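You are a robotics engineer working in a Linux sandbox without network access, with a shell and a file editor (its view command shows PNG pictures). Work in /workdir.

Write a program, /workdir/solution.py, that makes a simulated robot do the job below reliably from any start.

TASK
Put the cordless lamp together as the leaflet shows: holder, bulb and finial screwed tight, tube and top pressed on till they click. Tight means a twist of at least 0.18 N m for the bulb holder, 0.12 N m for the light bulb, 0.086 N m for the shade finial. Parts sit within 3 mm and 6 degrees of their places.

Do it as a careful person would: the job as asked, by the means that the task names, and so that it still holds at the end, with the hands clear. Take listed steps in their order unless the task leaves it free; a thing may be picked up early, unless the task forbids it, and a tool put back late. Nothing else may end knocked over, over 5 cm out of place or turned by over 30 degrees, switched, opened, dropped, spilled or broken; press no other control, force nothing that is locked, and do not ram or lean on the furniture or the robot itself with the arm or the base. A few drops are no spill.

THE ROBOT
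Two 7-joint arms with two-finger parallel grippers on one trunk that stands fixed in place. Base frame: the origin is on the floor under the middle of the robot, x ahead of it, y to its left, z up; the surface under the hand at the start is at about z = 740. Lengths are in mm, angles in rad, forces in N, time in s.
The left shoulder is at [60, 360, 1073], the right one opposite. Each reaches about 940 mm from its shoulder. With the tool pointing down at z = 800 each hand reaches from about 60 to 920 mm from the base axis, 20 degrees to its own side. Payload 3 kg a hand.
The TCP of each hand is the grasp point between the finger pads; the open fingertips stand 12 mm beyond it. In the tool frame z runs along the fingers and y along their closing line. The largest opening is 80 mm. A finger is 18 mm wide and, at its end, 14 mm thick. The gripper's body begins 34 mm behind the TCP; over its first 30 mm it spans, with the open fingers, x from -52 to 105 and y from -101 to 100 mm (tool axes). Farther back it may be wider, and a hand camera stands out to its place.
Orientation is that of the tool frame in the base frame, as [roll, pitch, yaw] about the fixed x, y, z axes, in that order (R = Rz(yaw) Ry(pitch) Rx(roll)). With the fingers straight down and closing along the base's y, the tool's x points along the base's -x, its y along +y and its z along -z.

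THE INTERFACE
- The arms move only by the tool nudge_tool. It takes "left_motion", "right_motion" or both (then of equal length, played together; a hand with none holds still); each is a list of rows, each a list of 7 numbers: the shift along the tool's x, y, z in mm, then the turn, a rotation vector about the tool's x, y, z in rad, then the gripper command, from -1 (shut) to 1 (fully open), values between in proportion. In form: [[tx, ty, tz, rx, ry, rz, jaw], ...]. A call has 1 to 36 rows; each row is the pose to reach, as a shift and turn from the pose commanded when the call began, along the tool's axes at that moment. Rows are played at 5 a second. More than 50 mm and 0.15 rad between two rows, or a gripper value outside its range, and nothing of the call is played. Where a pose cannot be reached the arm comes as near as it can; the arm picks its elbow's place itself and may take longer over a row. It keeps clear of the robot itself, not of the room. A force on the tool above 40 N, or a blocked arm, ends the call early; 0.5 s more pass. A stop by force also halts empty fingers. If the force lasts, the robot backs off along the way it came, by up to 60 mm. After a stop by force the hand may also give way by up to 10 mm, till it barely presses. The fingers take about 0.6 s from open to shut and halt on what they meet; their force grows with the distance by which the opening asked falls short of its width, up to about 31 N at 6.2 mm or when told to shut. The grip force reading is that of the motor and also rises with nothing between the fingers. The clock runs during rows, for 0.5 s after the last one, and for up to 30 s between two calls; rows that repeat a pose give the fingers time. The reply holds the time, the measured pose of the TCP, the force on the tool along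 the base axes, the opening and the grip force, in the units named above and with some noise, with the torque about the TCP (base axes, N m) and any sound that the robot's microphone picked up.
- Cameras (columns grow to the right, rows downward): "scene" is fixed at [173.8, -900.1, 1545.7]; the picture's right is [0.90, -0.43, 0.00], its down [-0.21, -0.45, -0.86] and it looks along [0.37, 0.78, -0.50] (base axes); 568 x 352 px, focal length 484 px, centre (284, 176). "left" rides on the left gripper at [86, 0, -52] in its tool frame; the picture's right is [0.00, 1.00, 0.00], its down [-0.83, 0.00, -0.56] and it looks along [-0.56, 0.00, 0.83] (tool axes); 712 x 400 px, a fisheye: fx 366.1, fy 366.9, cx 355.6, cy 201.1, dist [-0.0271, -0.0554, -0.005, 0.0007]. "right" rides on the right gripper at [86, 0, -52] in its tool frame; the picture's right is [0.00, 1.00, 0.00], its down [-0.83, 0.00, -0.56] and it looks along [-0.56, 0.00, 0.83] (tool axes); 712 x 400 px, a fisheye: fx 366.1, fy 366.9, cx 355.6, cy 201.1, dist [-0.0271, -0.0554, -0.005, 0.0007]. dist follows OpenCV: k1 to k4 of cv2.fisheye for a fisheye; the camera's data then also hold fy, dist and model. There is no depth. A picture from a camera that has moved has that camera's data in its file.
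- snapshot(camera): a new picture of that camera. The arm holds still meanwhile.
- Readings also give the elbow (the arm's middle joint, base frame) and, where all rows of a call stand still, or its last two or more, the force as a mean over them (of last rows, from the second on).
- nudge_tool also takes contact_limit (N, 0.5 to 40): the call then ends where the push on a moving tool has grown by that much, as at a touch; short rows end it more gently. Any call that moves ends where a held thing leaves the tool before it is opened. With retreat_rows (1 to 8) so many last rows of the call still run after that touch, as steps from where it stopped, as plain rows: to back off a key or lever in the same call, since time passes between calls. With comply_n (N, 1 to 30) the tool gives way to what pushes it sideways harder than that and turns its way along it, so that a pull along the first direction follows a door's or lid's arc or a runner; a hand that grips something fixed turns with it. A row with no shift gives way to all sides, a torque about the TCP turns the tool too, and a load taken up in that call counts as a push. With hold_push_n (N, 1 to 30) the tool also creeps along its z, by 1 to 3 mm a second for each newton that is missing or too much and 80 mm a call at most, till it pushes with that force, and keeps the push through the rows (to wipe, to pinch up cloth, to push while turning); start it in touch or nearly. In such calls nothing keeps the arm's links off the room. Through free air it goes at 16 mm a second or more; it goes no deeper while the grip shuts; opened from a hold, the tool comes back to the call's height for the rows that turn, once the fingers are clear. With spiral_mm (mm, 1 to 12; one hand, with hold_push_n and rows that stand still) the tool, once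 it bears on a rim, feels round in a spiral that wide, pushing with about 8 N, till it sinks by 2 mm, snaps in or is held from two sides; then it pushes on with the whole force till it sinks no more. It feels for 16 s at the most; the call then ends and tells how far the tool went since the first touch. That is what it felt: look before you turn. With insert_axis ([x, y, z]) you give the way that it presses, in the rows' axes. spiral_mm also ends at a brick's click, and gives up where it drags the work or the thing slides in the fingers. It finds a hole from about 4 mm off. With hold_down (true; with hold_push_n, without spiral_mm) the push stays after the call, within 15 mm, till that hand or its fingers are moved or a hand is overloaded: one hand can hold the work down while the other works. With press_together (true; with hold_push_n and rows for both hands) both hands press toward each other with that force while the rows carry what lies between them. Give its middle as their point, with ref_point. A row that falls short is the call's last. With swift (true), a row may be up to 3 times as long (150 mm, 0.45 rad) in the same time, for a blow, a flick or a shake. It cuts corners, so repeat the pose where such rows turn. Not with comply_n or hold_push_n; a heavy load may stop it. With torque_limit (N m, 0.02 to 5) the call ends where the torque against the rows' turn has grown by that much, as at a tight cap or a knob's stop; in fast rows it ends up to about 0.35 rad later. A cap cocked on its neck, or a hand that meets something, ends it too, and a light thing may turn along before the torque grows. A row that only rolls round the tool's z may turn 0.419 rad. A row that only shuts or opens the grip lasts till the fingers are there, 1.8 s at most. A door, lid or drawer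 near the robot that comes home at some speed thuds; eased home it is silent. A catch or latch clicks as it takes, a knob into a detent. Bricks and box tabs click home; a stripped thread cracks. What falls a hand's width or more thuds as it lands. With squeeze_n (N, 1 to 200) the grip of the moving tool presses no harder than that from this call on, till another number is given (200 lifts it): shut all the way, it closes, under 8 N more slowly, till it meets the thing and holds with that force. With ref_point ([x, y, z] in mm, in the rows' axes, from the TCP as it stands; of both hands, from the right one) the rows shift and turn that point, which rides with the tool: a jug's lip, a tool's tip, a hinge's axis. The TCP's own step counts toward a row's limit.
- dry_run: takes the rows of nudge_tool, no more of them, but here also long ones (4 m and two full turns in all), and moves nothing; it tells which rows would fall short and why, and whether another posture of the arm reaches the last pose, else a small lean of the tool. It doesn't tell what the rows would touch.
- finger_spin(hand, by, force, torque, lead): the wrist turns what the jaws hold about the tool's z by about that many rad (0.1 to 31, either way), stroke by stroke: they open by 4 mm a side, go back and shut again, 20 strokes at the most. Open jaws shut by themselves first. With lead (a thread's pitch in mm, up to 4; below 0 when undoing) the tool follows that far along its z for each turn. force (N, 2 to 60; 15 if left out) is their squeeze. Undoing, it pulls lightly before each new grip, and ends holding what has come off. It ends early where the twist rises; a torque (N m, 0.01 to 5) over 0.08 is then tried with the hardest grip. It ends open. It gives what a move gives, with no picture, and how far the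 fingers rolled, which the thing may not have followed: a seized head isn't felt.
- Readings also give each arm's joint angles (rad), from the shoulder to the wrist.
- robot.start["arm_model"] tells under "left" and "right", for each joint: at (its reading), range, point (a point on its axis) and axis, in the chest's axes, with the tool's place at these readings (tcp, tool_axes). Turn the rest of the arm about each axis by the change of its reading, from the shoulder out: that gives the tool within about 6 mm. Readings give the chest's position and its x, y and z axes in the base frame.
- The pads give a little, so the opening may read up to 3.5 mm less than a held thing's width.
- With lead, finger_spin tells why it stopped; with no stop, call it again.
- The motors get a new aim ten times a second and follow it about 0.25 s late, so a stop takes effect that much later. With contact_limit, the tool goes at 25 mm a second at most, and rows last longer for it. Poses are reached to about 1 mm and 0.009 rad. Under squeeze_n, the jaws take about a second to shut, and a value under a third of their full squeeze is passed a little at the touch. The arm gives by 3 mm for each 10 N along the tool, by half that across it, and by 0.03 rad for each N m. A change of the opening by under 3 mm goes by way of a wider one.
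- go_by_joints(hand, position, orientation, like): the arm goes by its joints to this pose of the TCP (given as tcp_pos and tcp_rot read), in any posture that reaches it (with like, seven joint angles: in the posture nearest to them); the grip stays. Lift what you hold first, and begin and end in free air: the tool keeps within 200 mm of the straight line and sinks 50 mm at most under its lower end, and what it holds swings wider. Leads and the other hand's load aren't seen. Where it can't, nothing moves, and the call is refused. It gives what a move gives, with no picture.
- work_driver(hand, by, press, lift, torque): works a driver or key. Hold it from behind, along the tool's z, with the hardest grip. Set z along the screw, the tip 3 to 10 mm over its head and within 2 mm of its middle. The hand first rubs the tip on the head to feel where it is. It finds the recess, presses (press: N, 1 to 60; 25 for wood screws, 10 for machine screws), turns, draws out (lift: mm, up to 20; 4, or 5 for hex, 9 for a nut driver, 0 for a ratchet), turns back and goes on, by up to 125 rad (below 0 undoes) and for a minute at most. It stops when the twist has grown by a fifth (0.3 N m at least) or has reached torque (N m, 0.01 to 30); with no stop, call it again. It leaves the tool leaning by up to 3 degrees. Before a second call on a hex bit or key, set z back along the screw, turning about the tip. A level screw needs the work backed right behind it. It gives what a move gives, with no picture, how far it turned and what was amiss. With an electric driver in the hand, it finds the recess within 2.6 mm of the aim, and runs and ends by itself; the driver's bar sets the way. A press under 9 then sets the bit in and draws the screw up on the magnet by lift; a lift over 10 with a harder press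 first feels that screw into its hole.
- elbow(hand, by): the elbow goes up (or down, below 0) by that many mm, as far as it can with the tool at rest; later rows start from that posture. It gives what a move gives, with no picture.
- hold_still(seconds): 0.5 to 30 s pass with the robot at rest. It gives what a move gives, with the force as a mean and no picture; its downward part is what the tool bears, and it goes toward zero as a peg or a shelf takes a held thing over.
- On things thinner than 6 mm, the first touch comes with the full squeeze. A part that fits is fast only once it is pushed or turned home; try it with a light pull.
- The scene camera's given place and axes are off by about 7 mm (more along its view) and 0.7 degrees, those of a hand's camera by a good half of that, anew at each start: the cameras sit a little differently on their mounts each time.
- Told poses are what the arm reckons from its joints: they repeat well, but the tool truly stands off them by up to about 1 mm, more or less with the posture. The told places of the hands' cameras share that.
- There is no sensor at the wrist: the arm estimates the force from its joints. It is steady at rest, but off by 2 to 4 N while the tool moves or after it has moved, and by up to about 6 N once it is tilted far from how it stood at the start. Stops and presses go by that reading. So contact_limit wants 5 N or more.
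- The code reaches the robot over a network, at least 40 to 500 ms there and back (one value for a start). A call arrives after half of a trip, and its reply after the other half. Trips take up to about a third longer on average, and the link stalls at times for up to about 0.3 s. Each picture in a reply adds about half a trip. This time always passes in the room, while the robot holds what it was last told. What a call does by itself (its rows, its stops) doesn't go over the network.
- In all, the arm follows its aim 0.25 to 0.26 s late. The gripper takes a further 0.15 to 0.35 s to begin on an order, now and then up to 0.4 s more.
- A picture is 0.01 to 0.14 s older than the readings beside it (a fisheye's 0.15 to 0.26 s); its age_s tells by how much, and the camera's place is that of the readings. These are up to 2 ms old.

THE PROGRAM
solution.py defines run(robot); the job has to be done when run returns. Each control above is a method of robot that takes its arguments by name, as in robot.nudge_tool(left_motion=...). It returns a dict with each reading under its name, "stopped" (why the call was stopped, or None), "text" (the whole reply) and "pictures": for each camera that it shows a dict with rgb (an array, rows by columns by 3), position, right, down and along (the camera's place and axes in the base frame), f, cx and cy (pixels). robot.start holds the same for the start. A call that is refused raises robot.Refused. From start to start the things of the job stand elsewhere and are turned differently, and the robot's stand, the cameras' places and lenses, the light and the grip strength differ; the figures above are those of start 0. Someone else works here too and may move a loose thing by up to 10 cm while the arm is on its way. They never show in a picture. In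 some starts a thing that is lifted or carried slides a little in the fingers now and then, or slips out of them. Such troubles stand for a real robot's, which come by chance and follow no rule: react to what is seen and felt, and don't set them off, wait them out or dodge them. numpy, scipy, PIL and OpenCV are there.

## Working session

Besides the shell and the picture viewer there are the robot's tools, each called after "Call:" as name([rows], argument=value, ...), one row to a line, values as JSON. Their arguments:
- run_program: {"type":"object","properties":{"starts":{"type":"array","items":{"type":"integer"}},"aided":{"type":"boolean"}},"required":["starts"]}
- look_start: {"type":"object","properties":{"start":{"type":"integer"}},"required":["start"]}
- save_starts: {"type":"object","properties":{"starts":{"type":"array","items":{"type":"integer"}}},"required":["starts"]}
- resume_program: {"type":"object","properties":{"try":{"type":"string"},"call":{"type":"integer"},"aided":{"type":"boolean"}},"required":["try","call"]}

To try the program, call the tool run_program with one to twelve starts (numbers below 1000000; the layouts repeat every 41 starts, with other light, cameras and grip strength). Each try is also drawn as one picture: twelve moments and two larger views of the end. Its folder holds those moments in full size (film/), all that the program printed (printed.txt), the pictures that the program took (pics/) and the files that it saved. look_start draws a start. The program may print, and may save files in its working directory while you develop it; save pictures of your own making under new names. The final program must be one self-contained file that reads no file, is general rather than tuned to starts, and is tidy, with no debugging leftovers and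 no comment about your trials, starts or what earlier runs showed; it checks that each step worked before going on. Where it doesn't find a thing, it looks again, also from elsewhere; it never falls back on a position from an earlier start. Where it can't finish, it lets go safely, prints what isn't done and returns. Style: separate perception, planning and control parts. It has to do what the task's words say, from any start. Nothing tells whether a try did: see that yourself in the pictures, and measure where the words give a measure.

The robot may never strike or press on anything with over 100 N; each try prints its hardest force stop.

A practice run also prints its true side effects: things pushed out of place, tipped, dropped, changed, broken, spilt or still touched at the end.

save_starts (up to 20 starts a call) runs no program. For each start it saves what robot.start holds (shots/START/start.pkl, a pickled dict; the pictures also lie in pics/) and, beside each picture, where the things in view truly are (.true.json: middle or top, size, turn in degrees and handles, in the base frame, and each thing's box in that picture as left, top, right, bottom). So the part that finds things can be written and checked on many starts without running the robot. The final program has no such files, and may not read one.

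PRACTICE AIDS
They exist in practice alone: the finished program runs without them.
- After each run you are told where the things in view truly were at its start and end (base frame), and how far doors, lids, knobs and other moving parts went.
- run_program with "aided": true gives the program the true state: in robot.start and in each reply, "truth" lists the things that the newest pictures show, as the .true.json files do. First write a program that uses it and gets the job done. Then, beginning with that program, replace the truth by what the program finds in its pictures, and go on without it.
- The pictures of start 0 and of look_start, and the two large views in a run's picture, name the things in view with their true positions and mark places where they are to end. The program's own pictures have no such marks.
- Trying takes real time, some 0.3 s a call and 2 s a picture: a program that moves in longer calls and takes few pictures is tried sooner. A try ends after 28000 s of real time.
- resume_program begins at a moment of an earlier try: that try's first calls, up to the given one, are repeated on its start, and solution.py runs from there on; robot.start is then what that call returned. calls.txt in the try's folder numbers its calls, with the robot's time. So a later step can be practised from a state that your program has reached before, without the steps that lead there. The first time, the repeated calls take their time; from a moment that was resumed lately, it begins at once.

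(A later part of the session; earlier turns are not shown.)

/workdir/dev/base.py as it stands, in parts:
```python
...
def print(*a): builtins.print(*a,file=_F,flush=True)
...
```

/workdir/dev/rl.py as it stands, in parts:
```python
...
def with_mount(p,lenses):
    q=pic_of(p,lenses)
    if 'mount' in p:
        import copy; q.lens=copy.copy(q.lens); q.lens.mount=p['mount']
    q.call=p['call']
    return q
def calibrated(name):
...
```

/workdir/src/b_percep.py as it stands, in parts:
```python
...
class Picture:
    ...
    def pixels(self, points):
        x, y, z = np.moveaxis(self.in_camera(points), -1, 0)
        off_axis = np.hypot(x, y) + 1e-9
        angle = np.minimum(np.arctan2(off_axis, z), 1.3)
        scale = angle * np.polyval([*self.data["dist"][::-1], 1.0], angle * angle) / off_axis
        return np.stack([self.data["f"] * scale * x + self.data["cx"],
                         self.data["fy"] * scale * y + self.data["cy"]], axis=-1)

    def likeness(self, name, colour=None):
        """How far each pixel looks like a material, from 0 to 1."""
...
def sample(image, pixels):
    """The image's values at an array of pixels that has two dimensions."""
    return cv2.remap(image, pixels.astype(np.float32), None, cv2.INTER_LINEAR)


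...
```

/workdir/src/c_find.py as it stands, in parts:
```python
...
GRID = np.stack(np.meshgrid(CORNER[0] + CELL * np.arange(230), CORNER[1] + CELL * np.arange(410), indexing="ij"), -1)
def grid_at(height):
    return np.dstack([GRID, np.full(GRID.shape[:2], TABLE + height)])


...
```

```bash
cd /workdir; cat dev/exp_fall.py; cat dev/hooks.py; cat dev/build.py; cat dev/seg.sh; ls dev runs
```

```text
def _topple(job,part,tilt,height):
    sc=job.scene
    plan=job.feasible(job.planner.shifting_plans(sc,part)); arm=plan.limb
    job.take(plan); hold=arm.hold
    st=hold.stance(plan.spot,height,arm.bearing(plan.spot)+_RS.uniform(-1,1),tilt)
    job.travel(arm,st); arm.fingers(80); robot=arm.robot; robot.hold_still(seconds=1.5)
    job.withdraw(arm); _p('DROPPED',part.name,'at',plan.spot)
    job.search(part,plan.spot)
    _p('LIES',part.name,_s(sc.loose.get(part)),_t(part))
def _right(job,part):
    sc=job.scene
    for k in range(6):
        if part not in sc.loose: job.search(part); continue
        if sc.loose[part].lean==0: break
        try:
            other=job.planner.in_the_way(sc,part)
            plan=other and job.feasible(job.planner.shifting_plans(sc,other))
            plan=plan or job.feasible(job.planner.plans(sc,part))
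            if not plan: _p('NOPLAN'); break
            job.carry_out(plan)
        except Setback as e: _p('SETBACK',e)
    if part in sc.loose: job.search(part,sc.loose[part].at(part.middle)[:2])
    _p('RIGHTED',part.name,k,_s(sc.loose.get(part)),_t(part))
def _run(robot):
    global _RS
    _RS=np.random.RandomState(int(robot.start['left_tcp_pos'][0]))
    job=Job(robot); job.take_stock()
    for part in _FALL[int(__import__('os').getcwd().split('start')[-1])%len(_FALL)]:
        try:
            _topple(job,part,np.radians(50),45.0); _right(job,part)
        except (Setback,Stuck) as e: _p('FAILED',e); job.let_go()
_FALL=[(BULB,TUBE,FINIAL,RING,SEAT),(HOLDER,VASE,TOP,BEAD,DISH)]


# ---------------- development instrumentation (not part of the solution) ----------------
import pickle as _pickle, time as _time, traceback as _tb, builtins as _b
np.set_printoptions(precision=1,suppress=True,linewidth=200)
_F=open('out.txt','w'); _LOG=[]; _STATE={}; _TRUTH={}; _DEPTH=[0]; _N=[0]
def _p(*a): _b.print('%6.1f #%d'%(_STATE.get('clock',0),_N[0]),' '*_DEPTH[0]*2,*a,file=_F,flush=True)
def _s(x):
    if isinstance(x,Part): return x.name
    if isinstance(x,Limb): return x.side
    if isinstance(x,Stance): return '<%s y%.0f t%.0f>'%(x.point,np.degrees(x.yaw),np.degrees(x.tilt))
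    if isinstance(x,Pose): return '<%s lean %.0f head %.0f>'%(x.base,np.degrees(x.lean),np.degrees(x.heading))
    if isinstance(x,Find): return '%s %s %.2f'%(x.part.name,_s(x.pose),x.score)
    if isinstance(x,Plan): return 'plan(%s %s c%.1f %s -> %s y%.0f t%.0f)'%(x.hold.part.name,x.limb.side,x.cost,_s(x.grasp),x.spot,np.degrees(x.yaw),np.degrees(x.tilt))
    if isinstance(x,(list,tuple)): return '[%d]'%len(x) if len(x)>3 or any(isinstance(i,(Picture,Plan)) for i in x) else '('+','.join(map(_s,x))+')'
    if isinstance(x,float): return '%.2f'%x
    if isinstance(x,(Picture,Job,Scene,dict)) or callable(x): return ''
    return str(x)
def _t(part):
    t=_TRUTH.get(part.name); return t and 'TRUTH %s z%s tilt%s'%(t['centre'][:2],t['foot_top_z'],t['tilt'])
def _wrap(owner,name,enter=True):
    f=owner[name] if isinstance(owner,dict) else getattr(owner,name)
    def g(*a,**k):
        args=' '.join(filter(None,map(_s,a)))
        if enter: _p('>',name,args); _DEPTH[0]+=1
        try: r=f(*a,**k)
        except Exception as e:
            _p('!',name,type(e).__name__,e); raise
        finally: _DEPTH[0]-=enter
        parts=[x for x in a if isinstance(x,Part)] or ([FOOT] if 'lamp' in name else [])
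        if r is not None or not enter: _p('=',name,'' if enter else args,'->',_s(r),(_t(parts[0]) or '') if parts else '')
        return r
    if isinstance(owner,dict): owner[name]=g
    else: setattr(owner,name,g)
for _n in ('install','carry_out','search','inspect_lamp','sighted','take','set_down','put_aside','mount','fasten','height_of','seat_again','insert','let_go','survey','bring_foot_in_reach'): _wrap(Job,_n)
for _n in ('find_anyhow','find_lamp','height_on_lamp','depth_in_hand'): _wrap(globals(),_n,False)
_JOB=[]; _init=Job.__init__
def _i(self,robot): _JOB.append(self); _init(self,robot)
Job.__init__=_i
class _Spy:
    def __init__(s,robot):
        s._r=robot; s.start=robot.start; s.Refused=robot.Refused; s._note(robot.start)
        for c,p in robot.start['pictures'].items(): _LOG.append(dict(p,tag='start',side=c,state=dict(_STATE),truth=robot.start.get('truth'),call=0))
    def _note(s,r):
        _STATE.update({k:v for k,v in r.items() if k not in('pictures','truth','arm_model')})
        for t in r.get('truth') or []: _TRUTH[t['name']]=t
    def __getattr__(s,name):
        def call(**k):
            _N[0]+=1
            try: r=getattr(s._r,name)(**k)
            except s.Refused as e: _p('REFUSED',name,e); raise
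            s._note(r)
            extra=[l[:150] for l in r['text'].split('\n') if not l.startswith(('clock','left_','right_','chest','stops so far','left joints','right joints','stopped in row','taken'))]
            if name=='snapshot':
                fr=[f.name for f in _tb.extract_stack() if f.name in('survey','sighted','take','mount','search','inspect_lamp')]
                _LOG.append(dict(r['pictures'][k['camera']],tag=' '.join(fr),side=k['camera'],state=dict(_STATE),truth=r.get('truth'),call=_N[0],mount=_JOB[0].arms[SIDES.index(k['camera'])].lens.mount.copy(),count=_JOB[0].scene.count))
            elif name=='dry_run': _p('.dry',r['text'][:400].replace('\n',' | '))
            else:
                h=k.get('hand') or ('left' if 'left_motion' in k else 'right'); o={a:b for a,b in k.items() if 'motion' not in a and a not in('hand','insert_axis','position','orientation','like')}
                _p('.',h[0],name if name!='nudge_tool' else len(k[h+'_motion']),o or '',np.array(r[h+'_tcp_pos']),'F',r[h+'_force'],'w',r[h+'_gripper_width'],r[h+'_grasp_force'],'j%.2f,%.2f,%.2f'%tuple(r[h+'_joint angles'][:3]),'e%d'%r[h+'_elbow'][1],'STOP:'+r['stopped'][:70] if r['stopped'] else '',extra or '')
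            return r
        return call
_run=run
def run(robot):
    try: _run(_Spy(robot))
    except Exception: _p(_tb.format_exc()); raise
    finally: _pickle.dump(_LOG,open('log.pkl','wb'))
import sys,glob
src=''.join(open(f).read() for f in sorted(glob.glob('/workdir/src/[a-z]_*.py')))
for extra in sys.argv[1:]: src+=open('/workdir/dev/%s.py'%extra).read()
compile(src,'solution.py','exec'); open('/workdir/solution.py','w').write(src); print(len(src.split('\n')),'lines')
#!/bin/bash
# seg.sh run from to [width]
awk -v a=$2 -v b=$3 '{n=substr($2,2)+0; if(n>=a&&n<=b) print}' /workdir/runs/$1/out.txt | sed 's/   */  /g; s/right hand out of reach, approached as far as the arm can/REACH/; s/left hand out of reach, approached as far as the arm can/REACH/; s/ (1 is at the shoulder)//; s/stopped in row//; s/the force on the tool//' | cut -c1-${4:-200}
dev:
base.py
brief.py
build.py
clut.png
clut2.png
core.py
data.py
e1.py
e2.py
e3.py
e4.py
e5.py
ed.py
exp_dry.py
exp_elbow.py
exp_fall.py
exp_survey.py
hooks.py
lay.png
layouts.pkl
layouts.py
montage.py
mounts.pkl
prof.py
prof2.py
r1.pkl
r2.pkl
rect.py
rl.py
s1.txt
s2.txt
scenes015.pkl
seg.sh
sheet.py
sim.py
slides.py
t1.py
t10.py
t11.py
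t12.py
t13.py
t14.py
t15.py
t16.py
t17.py
t18.py
t19.py
t2.py
t20.py
t21.py
t22.py
t23.py
t24.py
t25.py
t26.py
t27.py
t28.py
t29.py
t3.py
t4.py
t5.py
t6.py
t7.py
t8.py
t9.py
x.png

runs:
002_start13
003_start13
004_start13
005_start13
006_start13
007_start13
008_start13
009_start13
010_start13
011_start0
011_start1
011_start2
011_start3
011_start4
011_start5
011_start6
011_start7
011_start8
011_start9
012_start10
012_start11
012_start12
012_start14
012_start15
012_start16
012_start17
012_start18
012_start19
012_start41
012_start42
012_start43
013_start13
014_start13
014_start3
015_start0
015_start1
015_start10
015_start11
015_start2
015_start3
015_start4
015_start5
015_start6
015_start7
015_start8
015_start9
016_start3
017_start3
018_start7
019_start1
019_start11
019_start12
019_start2
019_start3
019_start5
019_start7
019_start9
020_start13
020_start14
020_start3
020_start8
```

```bash
cd /workdir; for s in 3 8 13 14; do echo == $s; grep -E "DROPPED|LIES|RIGHTED|SETBACK|NOPLAN|FAILED|REFUSED|carry_out|> set_down|find_anyhow" runs/020_start$s/out.txt | sed 's/   */  /g' | cut -c1-220; done
```

```text
== 3
  78.7 #49  DROPPED bulb holder at [ 440. -120.]
  90.0 #57  = find_anyhow bulb holder [3] -> bulb holder <[525.9 -45.8 753.7] lean 90 head -132> 0.77 TRUTH [515.0, -57.0] z[734.0, 773.0] tilt91
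 101.9 #65  = find_anyhow bulb holder [3] -> bulb holder <[505.4 -69.2 753.5] lean 90 head 49> 0.77 TRUTH [515.0, -57.0] z[734.0, 773.0] tilt91
 101.9 #65  LIES bulb holder <[505.4 -69.2 753.5] lean 90 head 49> TRUTH [515.0, -57.0] z[734.0, 773.0] tilt91
 108.7 #69  > carry_out plan(opal tube left c3.0 <[480.7  58.3 815. ] y-36 t0> -> [460. 120.] y-31 t0)
 121.4 #81  > set_down left [460. 120.] -0.54 0.00
 140.2 #92  > carry_out plan(bulb holder right c11.3 <[522.5 -49.6 757. ] y49 t40> -> [440. -80.] y-54 t-32)
 152.2 #102  > set_down right [440. -80.] -0.94 -0.56
 182.0 #119  = find_anyhow bulb holder [3] -> bulb holder <[437.5 -75.4 771. ] lean 180 head 0> 0.84 TRUTH [437.0, -75.0] z[740.0, 772.0] tilt180
 182.0 #120  > carry_out plan(bulb holder right c92.4 <[437.5 -75.4 756.7] y7 t48> -> [440. -80.] y-54 t-24)
 197.7 #130  > set_down right [440. -80.] -0.94 -0.42
 227.8 #146  = find_anyhow bulb holder [3] -> bulb holder <[424.8 -63.4 754. ] lean 91 head -53> 0.77 TRUTH [433.0, -76.0] z[734.0, 773.0] tilt91
 234.8 #150  > carry_out plan(bulb holder left c11.8 <[440.4 -84.2 757. ] y-53 t40> -> [440. -80.] y41 t-32)
 246.4 #160  > set_down left [440. -80.] 0.71 -0.56
 281.5 #179  = find_anyhow bulb holder [3] -> bulb holder <[436.3 -84.8 740. ] lean 0 head 0> 0.82 TRUTH [436.0, -85.0] z[740.0, 772.0] tilt0
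 291.9 #185  = find_anyhow bulb holder [3] -> bulb holder <[436.2 -84.8 740. ] lean 0 head 0> 0.81 TRUTH [436.0, -85.0] z[740.0, 772.0] tilt0
 291.9 #185  RIGHTED bulb holder 4 <[436.2 -84.8 740. ] lean 0 head 0> TRUTH [436.0, -85.0] z[740.0, 772.0] tilt0
 317.6 #202  DROPPED pear vase at [600. 360.]
 326.1 #208  = find_anyhow pear vase [3] -> pear vase <[569.  346.1 771.7] lean 105 head 0> 0.40 TRUTH [593.0, 342.0] z[728.0, 819.0] tilt46
 326.1 #208  LIES pear vase <[569.  346.1 771.7] lean 105 head 0> TRUTH [593.0, 342.0] z[728.0, 819.0] tilt46
 326.1 #209  > carry_out plan(pear vase left c13.8 <[593.1 346.3 765. ] y0 t56> -> [600. 360.] y-90 t-32)
 350.1 #224  = find_anyhow pear vase [3] -> pear vase <[570.3 344.7 778.3] lean 117 head 3> 0.41 TRUTH [592.0, 342.0] z[728.0, 819.0] tilt46
 350.1 #224  ! carry_out Setback the pear vase could not be gripped
 350.1 #224  SETBACK the pear vase could not be gripped
 350.1 #225  > carry_out plan(pear vase left c21.5 <[592.4 346.  766.8] y3 t56> -> [600. 360.] y-90 t-32)
 363.4 #234  > set_down left [600. 360.] -1.57 -0.56
 390.6 #250  = find_anyhow pear vase [3] -> pear vase <[595.3 344.4 773.2] lean 109 head 63> 0.45 TRUTH [601.0, 367.0] z[728.0, 819.0] tilt46
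 390.6 #251  > carry_out plan(pear vase left c15.9 <[606.  365.4 764.9] y-117 t-28> -> [600. 360.] y-0 t60)
 414.0 #266  = find_anyhow pear vase [3] -> pear vase <[595.5 344.4 773.3] lean 110 head 64> 0.42 TRUTH [601.0, 367.0] z[728.0, 819.0] tilt46
 414.0 #266  ! carry_out Setback the pear vase was not where it had been
 414.0 #266  SETBACK the pear vase was not where it had been
 414.0 #267  > carry_out plan(pear vase left c20.6 <[606.  365.4 764.8] y-116 t-16> -> [600. 360.] y-0 t60)
 435.3 #280  = find_anyhow pear vase [3] -> pear vase <[596.2 344.2 773.4] lean 110 head 64> 0.45 TRUTH [601.0, 367.0] z[728.0, 819.0] tilt46
 435.3 #280  ! carry_out Setback the pear vase was not where it had been
 435.3 #280  SETBACK the pear vase was not where it had been
 435.3 #281  > carry_out plan(pear vase left c24.1 <[606.5 365.3 764.8] y64 t36> -> [600. 360.] y-90 t-32)
 453.7 #293  = find_anyhow pear vase [3] -> pear vase <[595.8 344.1 773.3] lean 110 head 64> 0.45 TRUTH [601.0, 367.0] z[728.0, 819.0] tilt46
 453.7 #293  ! carry_out Setback the pear vase was not where it had been
 453.7 #293  SETBACK the pear vase was not where it had been
 453.7 #294  > carry_out plan(pear vase left c19.1 <[606.  365.3 764.8] y-116 t-28> -> [600. 360.] y-0 t60)
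 476.8 #309  = find_anyhow pear vase [3] -> pear vase <[595.4 344.5 773.5] lean 110 head 63> 0.44 TRUTH [601.0, 367.0] z[728.0, 819.0] tilt46
 476.8 #309  ! carry_out Setback the pear vase was not where it had been
 476.8 #309  SETBACK the pear vase was not where it had been
 487.2 #315  = find_anyhow pear vase [3] -> pear vase <[595.5 344.2 773.3] lean 110 head 64> 0.44 TRUTH [601.0, 367.0] z[728.0, 819.0] tilt46
 487.2 #315  RIGHTED pear vase 5 <[595.5 344.2 773.3] lean 110 head 64> TRUTH [601.0, 367.0] z[728.0, 819.0] tilt46
 516.5 #336  DROPPED studded top at [ 500. -360.]
 524.7 #342  = find_anyhow studded top [3] -> studded top <[ 488.4 -346.4  740. ] lean 0 head 0> 0.79 TRUTH [487.0, -346.0] z[740.0, 784.0] tilt0
 524.7 #342  LIES studded top <[ 488.4 -346.4  740. ] lean 0 head 0> TRUTH [487.0, -346.0] z[740.0, 784.0] tilt0
 535.6 #348  = find_anyhow studded top [3] -> studded top <[ 488.2 -346.3  740. ] lean 0 head 0> 0.77 TRUTH [487.0, -346.0] z[740.0, 784.0] tilt0
 535.6 #348  RIGHTED studded top 0 <[ 488.2 -346.3  740. ] lean 0 head 0> TRUTH [487.0, -346.0] z[740.0, 784.0] tilt0
 553.4 #363  REFUSED nudge_tool row 16 steps farther than a row can; nothing moved
== 8
  70.1 #47  REFUSED nudge_tool row 15 steps farther than a row can; nothing moved
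== 13
  66.8 #45  REFUSED nudge_tool row 18 steps farther than a row can; nothing moved
== 14
  88.0 #53  DROPPED light bulb at [440. 120.]
  99.5 #61  = find_anyhow light bulb [3] -> light bulb <[372.4 187.1 757.3] lean 90 head 36> 0.70 TRUTH [397.0, 205.0] z[731.0, 782.0] tilt95
 117.5 #73  = find_anyhow light bulb [3] -> light bulb <[373.1 185.9 756.5] lean 89 head 39> 0.57 TRUTH [397.0, 205.0] z[731.0, 782.0] tilt95
 117.5 #73  LIES light bulb <[373.1 185.9 756.5] lean 89 head 39> TRUTH [397.0, 205.0] z[731.0, 782.0] tilt95
 117.5 #74  > carry_out plan(light bulb left c164.4 <[405.9 212.2 757.5] y39 t16> -> [440. 120.] y58 t-36)
 133.6 #86  > set_down left [440. 120.] 1.01 -0.63
 164.1 #102  = find_anyhow light bulb [3] -> light bulb <[433.2 108.1 755.5] lean 87 head 55> 0.49 TRUTH [451.0, 133.0] z[731.0, 782.0] tilt95
 164.1 #103  > carry_out plan(light bulb left c27.9 <[457.3 142.4 757.8] y55 t36> -> [440. 120.] y58 t-40)
 178.3 #113  > set_down left [440. 120.] 1.01 -0.70
 208.0 #127  = find_anyhow light bulb [3] -> light bulb <[394.2 190.6 758.6] lean 92 head -13> 0.55 TRUTH [424.0, 184.0] z[731.0, 782.0] tilt95
 225.6 #139  = find_anyhow light bulb [3] -> light bulb <[394.  191.3 758.2] lean 91 head -14> 0.56 TRUTH [424.0, 184.0] z[731.0, 782.0] tilt95
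 225.6 #140  > carry_out plan(opal tube left c3.0 <[489.3 274.2 815. ] y-11 t0> -> [540. -80.] y-43 t0)
 242.7 #152  > set_down left [540. -80.] -0.74 0.00
 258.6 #160  > carry_out plan(light bulb left c16.0 <[434.8 181.  757.3] y-14 t44> -> [440. 120.] y-122 t-40)
 272.8 #171  > set_down left [440. 120.] -2.13 -0.70
 303.0 #187  = find_anyhow light bulb [3] -> light bulb <[326.8  45.9 749.6] lean 77 head 11> 0.59 TRUTH [355.0, 52.0] z[725.0, 787.0] tilt76
 315.4 #193  = find_anyhow light bulb [3] -> light bulb <[326.4  45.9 749.7] lean 77 head 11> 0.64 TRUTH [355.0, 52.0] z[725.0, 787.0] tilt76
 315.4 #194  > carry_out plan(light bulb left c14.1 <[366.7  53.6 758.8] y-169 t-16> -> [440. 120.] y28 t60)
 333.2 #204  > set_down left [440. 120.] 0.48 1.05
 365.3 #218  = find_anyhow light bulb [3] -> light bulb <[439.9 119.9 740. ] lean 0 head 0> 0.69 TRUTH [440.0, 120.0] z[740.0, 801.0] tilt0
 365.3 #218  RIGHTED light bulb 5 <[439.9 119.9 740. ] lean 0 head 0> TRUTH [440.0, 120.0] z[740.0, 801.0] tilt0
 387.6 #232  FAILED the left arm did not get through
 387.6 #233  > set_down left [540. -80.] -0.74 0.00
 423.0 #255  REFUSED nudge_tool row 17 steps farther than a row can; nothing moved
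```

```bash
cd /workdir; grep -B8 -A3 REFUSED runs/020_start3/out.txt | sed 's/   */  /g' | cut -c1-260; grep -B6 -A1 REFUSED runs/020_start8/out.txt | sed 's/   */  /g' | cut -c1-260
```

```text
 545.6 #356  = sighted  -> <[740.1 300.1 740. ] lean 0 head 0> TRUTH [740.0, 300.0] z[740.0, 774.0] tilt0
 547.4 #357  . l 2  [740.3 299.5 794.3] F [-0.4, -1.1, -1.0] w 63.8 0.0 j0.08,0.79,0.01 e336  
 548.4 #358  . l 2  [740.7 300.7 794.4] F [-0.2, -1.4, -1.1] w 63.8 0.0 j0.08,0.79,0.01 e336  
 549.4 #359  . l 2  [740.2 299.7 794.2] F [1.0, -0.9, -1.3] w 63.8 0.2 j0.08,0.79,0.01 e336  
 551.5 #360  . l 7 {'contact_limit': 8.0} [740.8 300.5 756.9] F [-1.7, 0.2, 1.8] w 63.8 0.0 j0.08,0.86,0.01 e335  
 553.4 #361  . l 1  [739.8 300.2 756.8] F [-2.0, -0.4, 0.9] w 39.6 36.9 j0.08,0.86,0.01 e336  
 553.4 #362  = depth_in_hand round bead [-0.3 -0.  16.8] [ 0.  0. -1.] -> -2.17 TRUTH [740.0, 300.0] z[740.0, 774.0] tilt0
 553.4 #362  = take  -> -2.17 
 553.4 #363  REFUSED nudge_tool row 16 steps farther than a row can; nothing moved
 553.4 #363  Traceback (most recent call last):
  File "solution.py", line 1734, in run
  try: _run(_Spy(robot))
  65.3 #42  . l 2  [600.5 -80.3 821.6] F [-0.1, 0.4, 0.0] w 57.0 0.2 j0.48,0.79,0.24 e213  
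  66.3 #43  . l 2  [600.2 -80.5 821.5] F [-0.3, 0.2, 0.1] w 57.0 0.1 j0.48,0.79,0.24 e213  
  68.5 #44  . l 7 {'contact_limit': 8.0} [600.  -79.5 781.9] F [-0.7, -1.1, 0.4] w 57.0 0.1 j0.49,0.86,0.23 e206  
  70.1 #45  . l 1  [600.  -79.5 782. ] F [-1.0, -0.6, 0.3] w 32.9 27.1 j0.49,0.86,0.23 e206  
  70.1 #46  = depth_in_hand light bulb [-0.4 -0.  42. ] [ 0.  0. -1.] -> -0.37 TRUTH [601.0, -80.0] z[740.0, 801.0] tilt0
  70.1 #46  = take  -> -0.37 
  70.1 #47  REFUSED nudge_tool row 15 steps farther than a row can; nothing moved
  70.1 #47  Traceback (most recent call last):
```

```bash
cd /workdir; grep -l "Slipped" runs/*/out.txt; for f in $(grep -l "Slipped" runs/*/out.txt); do echo == $f; grep -B5 -A0 -m1 "Slipped" $f | sed 's/   */  /g' | cut -c1-230; grep -A22 -m1 "Slipped" $f | grep find_anyhow | head -1 | sed 's/   */  /g' | cut -c1-200; done; cat dev/slides.py
```

```text
runs/015_start0/out.txt
runs/015_start2/out.txt
runs/015_start4/out.txt
runs/019_start1/out.txt
runs/019_start2/out.txt
== runs/015_start0/out.txt
 662.0 #316  = depth_in_hand lamp shade [  0.  0.  110.4] [ 0.  0. -1.] -> -0.32 TRUTH [500.0, 161.0] z[740.0, 848.0] tilt0
 662.0 #316  = take  -> -0.32 
 662.0 #316  > mount left -0.28 -0.32
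 662.0 #316  = find_lamp 9 [2] [778.3 149.9] -> [778.3 149.8] TRUTH [778.0, 150.0] z[740.0, 892.0] tilt0
 664.5 #317  . l 16  [ 500.2  160.4 1125.8] F [0.1, -0.5, -1.6] w 0.0 24.2 STOP:stopped in row 8 (left hand): the held thing left the tool; the comman 
 664.5 #317  ! mount Slipped the lamp shade has slipped out
 675.8 #325  = find_anyhow lamp shade [3] -> lamp shade <[498.8 160.7 740. ] lean 0 head 0> 0.52 TRUTH [499.0, 161.0] z[740.0, 848.0] tilt0
== runs/015_start2/out.txt
  71.0 #38  = depth_in_hand seat disc [ 0.2  0.  14.5] [ 0.  0. -1.] -> -0.28 TRUTH [627.0, 354.0] z[740.0, 753.0] tilt0
  71.0 #38  = take  -> -0.28 
  71.0 #38  > mount left -0.37 -0.28
  71.0 #38  = find_lamp 0 [3] [728.2 100.1] -> [728.1  99.5] TRUTH [728.0, 100.0] z[740.0, 892.0] tilt0
  74.1 #39  . l 13  [679.8 220.5 931.2] F [1.3, -1.8, 0.0] w 0.0 34.0 STOP:stopped in row 9 (left hand): the held thing left the tool; the comman 
  74.1 #39  ! mount Slipped the seat disc has slipped out
  86.5 #47  = find_anyhow seat disc [3] -> seat disc <[622.5 399.1 753. ] lean 180 head 0> 0.61 TRUTH [624.0, 402.0] z[740.0, 753.0] tilt0
== runs/015_start4/out.txt
  66.5 #38  = depth_in_hand seat disc [-0.6  0.  14.2] [ 0.  0. -1.] -> -0.00 TRUTH [756.0, 177.0] z[740.0, 753.0] tilt0
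  66.5 #38  = take  -> -0.00 
  66.5 #38  > mount left -0.59 -0.00
  66.5 #38  = find_lamp 0 [3] [678.1 -49.8] -> [678.1 -50. ] TRUTH [678.0, -50.0] z[740.0, 892.0] tilt0
  68.8 #39  . l 14  [739.8 129.6 932.6] F [-0.4, -2.3, 0.6] w 0.0 27.1 STOP:stopped in row 7 (left hand): the held thing left the tool; the comman 
  68.8 #39  ! mount Slipped the seat disc has slipped out
  79.0 #47  = find_anyhow seat disc [3] -> seat disc <[755.5 174.2 740. ] lean 0 head 0> 0.77 TRUTH [756.0, 174.0] z[740.0, 753.0] tilt0
== runs/019_start1/out.txt
 800.6 #363  = depth_in_hand shade finial [ 0.4 -0.  17.6] [ 0.  0. -1.] -> -0.25 TRUTH [590.0, -422.0] z[740.0, 768.0] tilt0
 800.6 #363  = take  -> -0.25 
 800.6 #363  > mount right 0.37 -0.25
 800.6 #363  = find_lamp 10 [2] [760.5 -87.1] -> [760.5 -87.1] TRUTH [760.0, -86.0] z[740.0, 892.0] tilt0
 803.2 #364  . r 18  [ 588.3 -420.7  992.7] F [-1.2, -0.1, 1.8] w 0.0 24.4 j-0.05,0.05,-0.06 e-369 STOP:stopped in row 7 (right hand): the held thing left the tool; the comma 
 803.2 #364  ! mount Slipped the shade finial has slipped out
 815.2 #372  = find_anyhow shade finial [3] -> shade finial <[ 592.  -413.2  740. ] lean 0 head 0> 0.78 TRUTH [592.0, -413.0] z[740.0, 768.0] tilt0
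== runs/019_start2/out.txt
 215.3 #115  = depth_in_hand round bead [-0.3  0.  16.6] [ 0.  0. -1.] -> 0.36 TRUTH [722.0, 516.0] z[740.0, 774.0] tilt0
 215.3 #115  = take  -> 0.36 
 215.3 #115  > mount left -0.37 0.36
 215.3 #115  = find_lamp 3 [2] [727.9  99.6] -> [727.8  99.6] TRUTH [728.0, 100.0] z[740.0, 892.0] tilt0
 218.3 #116  . l 16  [723.5 404.5 934.1] F [-0.6, -2.4, 0.1] w 0.0 30.9 j0.12,0.50,-0.21 e351 STOP:stopped in row 8 (left hand): the held thing left the tool; the comman ['heard: thud']
 218.3 #116  ! mount Slipped the round bead has slipped out
 230.5 #124  = find_anyhow round bead [3] -> round bead <[656.  404.6 740. ] lean 0 head 0> 0.81 TRUTH [657.0, 405.0] z[740.0, 774.0] tilt0
import sys,pickle,numpy as np,glob
from scipy.spatial.transform import Rotation as Rot
np.set_printoptions(precision=1,suppress=True)
for d in sys.argv[1:]:
    L=pickle.load(open(d+'/log.pkl','rb')); ref=None
    for i,p in enumerate(L):
        *n,ph=p['tag'].split(); n=' '.join(n)
        if ph not in('gripped','lifted','carried','back','left'): continue
        t=[t for t in p['truth'] if t['name']==n]
        s=p['state']; h=p['side']
        if not t: print(d,i,n,ph,'not seen',s[h+'_gripper_width']); continue
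        t=t[0]; R=Rot.from_euler('xyz',s[h+'_tcp_rot']).as_matrix(); q=R.T@(np.array(t['centre'])-s[h+'_tcp_pos'])
        if ph=='gripped': ref=q; w0=s[h+'_gripper_width']; print('   ',d[-2:],n,'w',w0,s[h+'_grasp_force'],q) if '-v' in sys.argv else 0
        elif ph=='left':
            if t['tilt']>1: print(d,i,n,ph,t['centre'],t['tilt'])
        elif np.abs(q-ref).max()>1.8 or t['tilt']>1: print(d,i,n,ph,q-ref,'tilt',t['tilt'],'w',w0,s[h+'_gripper_width'],t['centre'])
```

```bash
cd /workdir; ls runs/019_start1 runs/019_start1/film; cat shots/0/pics/000_scene.true.json 2>/dev/null | head -c 3500; ls shots | head -50
```

```text
runs/019_start1:
calls.txt
film
film.png
log.pkl
out.txt
pics
printed.txt
solution.py

runs/019_start1/film:
00_0s.png
01_34s.png
02_64s.png
03_100s.png
04_134s.png
05_191s.png
06_241s.png
07_341s.png
08_471s.png
09_729s.png
10_892s.png
11_1038s.png
{"time_s": 0.0, "things": [{"name": "seat disc", "centre": [826.0, 554.0, 747.0], "size": [54.0, 51.0, 13.0], "yaw": 2.0, "tilt": 0, "foot_top_z": [740.0, 753.0]}, {"name": "pear vase", "centre": [881.0, 281.0, 769.0], "size": [57.0, 54.0, 58.0], "yaw": -6.0, "tilt": 0, "foot_top_z": [740.0, 798.0], "box": [325, 159, 343, 179]}, {"name": "spacer ring", "centre": [567.0, 293.0, 745.0], "size": [34.0, 32.0, 11.0], "yaw": -135.0, "tilt": 0, "foot_top_z": [740.0, 751.0], "box": [238, 191, 249, 199]}, {"name": "round bead", "centre": [572.0, 374.0, 757.0], "size": [42.0, 40.0, 34.0], "yaw": -81.0, "tilt": 0, "foot_top_z": [740.0, 774.0], "box": [230, 173, 243, 186]}, {"name": "gallery dish", "centre": [785.0, 387.0, 747.0], "size": [59.0, 59.0, 14.0], "yaw": -75.0, "tilt": 0, "foot_top_z": [740.0, 754.0], "box": [285, 160, 300, 172]}, {"name": "lamp shade", "centre": [874.0, -197.0, 794.0], "size": [170.0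, 170.0, 108.0], "yaw": 177.0, "tilt": 0, "foot_top_z": [740.0, 848.0], "box": [392, 215, 462, 286]}, {"name": "bulb holder", "centre": [642.0, 273.0, 756.0], "size": [28.0, 28.0, 32.0], "yaw": 41.0, "tilt": 0, "foot_top_z": [740.0, 772.0], "box": [264, 183, 273, 196]}, {"name": "light bulb", "centre": [624.0, 101.0, 770.0], "size": [35.0, 35.0, 61.0], "yaw": 5.0, "tilt": 0, "foot_top_z": [740.0, 801.0], "box": [280, 206, 293, 226]}, {"name": "opal tube", "centre": [787.0, 290.0, 785.0], "size": [50.0, 50.0, 90.0], "yaw": 117.0, "tilt": 0, "foot_top_z": [740.0, 830.0], "box": [300, 153, 316, 185]}, {"name": "studded top", "centre": [760.0, -33.0, 762.0], "size": [52.0, 52.0, 44.0], "yaw": 162.0, "tilt": 0, "foot_top_z": [740.0, 784.0], "box": [343, 225, 363, 243]}, {"name": "shade finial", "centre": [540.0, -30.0, 754.0], "size": [24.0, 24.0, 28.0], "yaw": -128.0, "tilt": 0, "foot_top_z": [740.0, 768.0], "box": [274, 252, 283, 264]}, {"name": "lamp foot", "centre": [778.0, 150.0, 816.0], "size": [124.0, 124.0, 153.0], "yaw": -90.0, "tilt": 0, "foot_top_z": [740.0, 892.0], "box": [305, 158, 347, 215]}]}0
1
10
11
12
13
14
15
16
17
18
19
2
3
4
5
6
7
8
9
```

```bash
cd /workdir/dev; cat core.py rl.py t21.py sim.py ed.py; cat layouts.py
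```

```text
import sys,glob
sys.path.insert(0,'/workdir/dev')
from data import *
from montage import montage
for _f in sorted(glob.glob('/workdir/src/[a-z]_*.py')): exec(compile(open(_f).read(),_f,'exec'))
np.set_printoptions(precision=2,suppress=True,linewidth=170)
PARTS={p.name:p for p in (FOOT,)+ORDER}
def pic_of(p,lenses):
    s=p['state'];h=p['side']
    q=Picture(p,lenses[h],s[h+'_gripper_width'])
    q.tag=p['tag'];q.side=h;q.truth={t['name']:t for t in p.get('truth') or []}
    return q
def overlay(tr,size=360,gamma=0.75,traces=None):
    pic=tr.picture; lo,hi=tr.pixels.min(0),tr.pixels.max(0); c=(lo+hi)/2; half=max(hi-lo)/2*1.15+6; k=size/(2*half)
    M=np.array([[k,0,size/2-k*c[0]],[0,k,size/2-k*c[1]]])
    im=cv2.warpAffine((255*(pic.data['rgb'][...,::-1]/255.)**gamma).astype('u1'),M,(size,size),flags=cv2.INTER_CUBIC)
    for t in traces or [tr]:
        for p,o in zip(t.pixels,t.outer):
            cv2.circle(im,tuple(np.rint((M[:,:2]@p+M[:,2])*8).astype(int)),8,(255,0,255) if o else (255,255,0),-1,cv2.LINE_AA,3)
    return im
def on_table(xy): return lambda v: standing(np.array(xy[:2])+v)
def new_lenses(L):
    return {p['side']:Lens(p,np.array(p['state'][p['side']+'_tcp_pos']),Rotation.from_euler('xyz',p['state'][p['side']+'_tcp_rot']).as_matrix()) for p in L if p['tag']=='start' and p['side']!='scene'}
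def lenses_for(r,L):
    M=pickle.load(open('/workdir/dev/mounts.pkl','rb'))[r]; out=new_lenses(L)
    for s in SIDES: out[s].mount,out[s].tint=M[s]
    return out
"""helpers for logs of whole runs"""
from core import *
def load_run(name):
    L=pickle.load(open('/workdir/runs/%s/log.pkl'%name,'rb'))
    lenses=new_lenses(L)
    return L,lenses
def with_mount(p,lenses):
    q=pic_of(p,lenses)
    if 'mount' in p:
        import copy; q.lens=copy.copy(q.lens); q.lens.mount=p['mount']
    q.call=p['call']
    return q
def calibrated(name):
    L,lenses=load_run(name)
    if not any('mount' in p for p in L):
        pics=[pic_of(p,lenses) for p in L if p['tag']=='survey'][:10]
        calibrate_on_table(pics,list(lenses.values()))
        for f in find_standing((FOOT,*ORDER),pics): note_sightings(f.part,f.pose,pics,f.part,6)
        calibrate(list(lenses.values()))
    else:
        for p in L:
            if p['tag']=='survey' and lenses[p['side']].tint is None: pic_of(p,lenses)
    return L,lenses
def by_call(L,lenses,*calls):
    return [with_mount(p,lenses) for p in L if p['call'] in calls and p['side']!='scene']
from core import *
import time
limbs=[Limb('left',np.array([60,360,1073.])),Limb('right',np.array([60,-360,1073.]))]
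PL=Planner(limbs)
def show(p): return '%s %s c%.1f y%d t%d'%(p.hold.part.name.split()[-1],p.limb.side[0],p.cost,np.degrees(p.grasp.yaw),np.degrees(p.grasp.tilt))+('' if p.spot is None else ' ->%s y%d t%d'%(p.spot,np.degrees(p.yaw),np.degrees(p.tilt)))
def gap(sc,p):
    B=p.limb.balls(p.grasp,p.hold.opening); res=[]
    for name,posts in [('clutter',sc.clutter)]+[(a.name,np.array(posts_of(a,b))) for a,b in sc.things((p.hold.part,))]:
        aside=np.hypot(B[:,:1]-posts[:,0],B[:,1:2]-posts[:,1])-posts[:,2]; above=B[:,2:3]-posts[:,3]
        g=(np.hypot(np.maximum(aside,0),np.maximum(above,0))+np.minimum(np.maximum(aside,above),0)).min(1)-B[:,3]
        res.append((g.min(),name,g.argmin()))
    g=min(res); return ' gap%d(%s,%d)'%(g[0],g[1].split()[-1],g[2]) if g[0]<10 else ''
S=pickle.load(open('scenes015.pkl','rb'))
def scene(s):
    lamp,loose,cl=S[s]; return Scene(lamp.copy(),0,{PARTS[n]:standing(b) for n,b in loose.items()},cl)
if __name__=='__main__':
    sc=scene(7).later(5)
    for p in PL.plans(sc,HOLDER)[:8]: print(show(p))
    for g in PL.grasps(sc,HOLDER): print(round(g[0],1),g[1].side,np.degrees([g[2].yaw,g[2].tilt]),PL.mounting(sc,g[1],g[3]))
from t21 import *
import sys
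LAY=pickle.load(open('layouts.pkl','rb'))
REL={p:np.array([np.array(T[p.name]['centre'][:2])-T['lamp foot']['centre'][:2] for T in LAY.values()]) for p in ORDER}
def base_scene(s):
    sc=scene(s); sc.clutter=sc.clutter[sc.clutter[:,0]>410]; return sc
def free(sc,p,xy,g=23):
    if xy[0]<385 or min(np.linalg.norm(xy-l.shoulder[:2]) for l in limbs)>880: return False
    po=np.vstack([sc.clutter,*(posts_of(*t) for t in sc.things((p,)))])
    return (np.linalg.norm(po[:,:2]-xy,axis=1)-po[:,2]-p.radius).min()>g
def random_scene(seed):
    rs=np.random.RandomState(seed); sc=base_scene(rs.randint(12)); sc.loose={}
    for p in (SHADE,)+tuple(q for q in ORDER if q is not SHADE):
        while True:
            xy=sc.lamp+REL[p][rs.randint(20)]+rs.randn(2)*18
            if free(sc,p,xy): sc.loose[p]=standing(xy); break
    return sc
def real_scene(k):
    T=LAY[k]; f=np.array(T['lamp foot']['centre'][:2])
    s=k if k<12 else min(range(12),key=lambda s:abs(S[s][0][0]-f[0])*3+abs(S[s][0][1]-f[1]))
    sc=base_scene(s); d=f-sc.lamp; sc.clutter=sc.clutter+[*d,0,0]; sc.lamp=f
    sc.loose={p:standing(T[p.name]['centre']) for p in ORDER}
    return sc
def play(sc,rs=None):
    t0=time.time(); out=[]; worst=0; n=0
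    fp=PL.foot_place(sc)
    if fp is not None: sc.lamp=fp
    moved=None if rs is None else ORDER[rs.randint(11)]
    for part in ORDER:
        if part is moved:
            for _ in range(200):
                a=rs.rand()*6.28; xy=sc.loose[part].base[:2]+rs.uniform(50,100)*np.array([np.cos(a),np.sin(a)])
                if free(sc,part,xy,15): sc.loose[part]=standing(xy); break
        for k in range(7):
            o=PL.in_the_way(sc,part)
            pl=(o and PL.shifting_plans(sc,o)) or PL.plans(sc,part)
            if not pl: out.append('NOPLAN %s %s'%(part.name,sc.loose[part].base[:2]-sc.lamp)); worst=99; break
            p=pl[0]; worst=max(worst,p.cost)
            if p.cost>6 or p.spot is not None: out.append(('[%s] '%part.name.split()[-1] if o else '')+show(p)+gap(sc,p))
            if p.spot is None: break
            n+=1; sc.loose[p.hold.part]=standing(p.spot)
        else: out.append('LOOP'); worst=99
        del sc.loose[part]; sc.count+=1
    return worst,n,time.time()-t0,out
if __name__=='__main__':
    a,b=map(int,sys.argv[1:3])
    for k in range(a,b):
        sc=real_scene(k) if k<20 else random_scene(k)
        lamp=sc.lamp.round()
        w,n,t,out=play(sc,None if k<20 else np.random.RandomState(k))
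        print(k,lamp,'worst %.0f shifts %d %.0fs'%(w,n,t),' | '.join(out) if (k<20 or w>12) else '',flush=True)
s=path=None
def edit(p):
    global s,path
    path='/workdir/'+p; s=open(path).read()
def rep(a,b):
    global s
    assert s.count(a)==1,(s.count(a),a)
    s=s.replace(a,b); open(path,'w').write(s)
def between(a,b,new):
    """replaces from the start of a up to (not including) b"""
    global s
    assert s.count(a)==1,(s.count(a),a)
    i=s.index(a); j=len(s) if b is None else s.index(b,i+len(a))
    s=s[:i]+new+s[j:]; open(path,'w').write(s)
import json,pickle,numpy as np
NAMES=['lamp foot','seat disc','pear vase','spacer ring','round bead','gallery dish','bulb holder','light bulb','opal tube','studded top','lamp shade','shade finial']
def truth(s):
    T={}
    for c in ['scene','right','left']:
        for t in json.load(open(f'/workdir/shots/{s}/pics/000_{c}.true.json'))['things']: T[t['name']]=t
    return T
if __name__=='__main__':
    print('   '+' '.join(f'{n[-8:]:>9}' for n in NAMES))
    for s in range(20):
        T=truth(s)
        o=[]
        for n in NAMES:
            if n not in T: o.append('    -    '); continue
            c=np.array(T[n]['centre'][:2])
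            o.append('%4d/%-4d'%(np.linalg.norm(c-[60,360]),np.linalg.norm(c-[60,-360])))
        print('%2d'%s,' '.join(o))
    print('relative to foot')
    for s in range(20):
        T=truth(s)
        if 'lamp foot' not in T: continue
        f=np.array(T['lamp foot']['centre'][:2])
        print('%2d'%s,' '.join('%4d,%-4d'%tuple(np.array(T[n]['centre'][:2])-(f if n!='lamp foot' else 0)) if n in T else '    -    ' for n in NAMES), [(n,list(np.array(T[n]['centre'][:2])-f)) for n in ('leaflet',) if n in T])
```

```bash
cd /workdir/dev; cat > t30.py <<'E'
from rl import *
for name in ['019_start1','019_start2','019_start3','019_start5','019_start7','019_start9','019_start11','019_start12','015_start0','015_start4']:
    L,lenses=calibrated(name)
    pics=[with_mount(p,lenses) for p in L if p['tag']=='survey'][:10]
    clear=np.zeros(GRID.shape[:2],bool)
    for picture in pics:
        table = cv2.medianBlur((picture.likeness("table") > 0.4).astype(np.uint8), 5) * picture.usable
        clear|=sample(table, picture.pixels(grid_at(0)))>0
    m=clear.mean(axis=1); T={}
    for p in L[:14]:
        for t in p.get('truth') or []: T.setdefault(t['name'],t)
    ys=np.where(clear[75:90].mean(axis=0)>0.4)[0]
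    print(name,T['lamp foot']['centre'][:2],'edge',GRID[np.argmax(m>0.4),0,0],'y range',GRID[0,ys[0],1],GRID[0,ys[-1],1],'min part x',min(t['centre'][0] for t in T.values()),(m[20:70:3]*100).astype(int))
E
python3 t30.py
```

```text
019_start1 [778.0, -50.0] edge 344.0 y range -760.0 548.0 min part x 561.0 [ 0  0  0  0  0 18 72 78 78 78 78 78 79 79 79 79 79]
019_start2 [728.0, 100.0] edge 296.0 y range -760.0 692.0 min part x 514.0 [ 0 19 86 88 88 88 88 88 88 88 88 88 88 88 88 88 88]
019_start3 [678.0, 0.0] edge 248.0 y range -760.0 588.0 min part x 441.0 [71 70 70 71 73 75 75 75 76 81 82 82 80 79 77 79 79]
019_start5 [728.0, 100.0] edge 300.0 y range -760.0 680.0 min part x 456.0 [ 0  0 72 87 88 88 88 88 88 88 88 88 88 88 88 88 88]
019_start7 [678.0, 0.0] edge 248.0 y range -760.0 580.0 min part x 443.0 [71 70 71 72 73 75 73 74 74 80 81 81 81 81 81 81 81]
019_start9 [728.0, -50.0] edge 300.0 y range -760.0 540.0 min part x 518.0 [ 0  0 71 71 70 70 70 76 78 79 79 79 79 79 79 79 79]
019_start11 [728.0, 150.0] edge 300.0 y range -760.0 744.0 min part x 486.0 [ 0  0 80 91 91 91 91 91 91 91 91 91 91 91 91 91 91]
019_start12 [728.0, 100.0] edge 292.0 y range -760.0 700.0 min part x 467.0 [ 0 40 89 89 89 89 89 89 89 89 89 89 89 89 87 89 88]
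015_start0 [778.0, 150.0] edge 344.0 y range -760.0 744.0 min part x 540.0 [ 0  0  0  0  0  0 68 92 92 92 92 92 91 91 91 91 91]
015_start4 [678.0, -50.0] edge 244.0 y range -760.0 548.0 min part x 456.0 [72 72 72 74 73 73 72 74 78 80 80 80 80 80 80 80 80]
```

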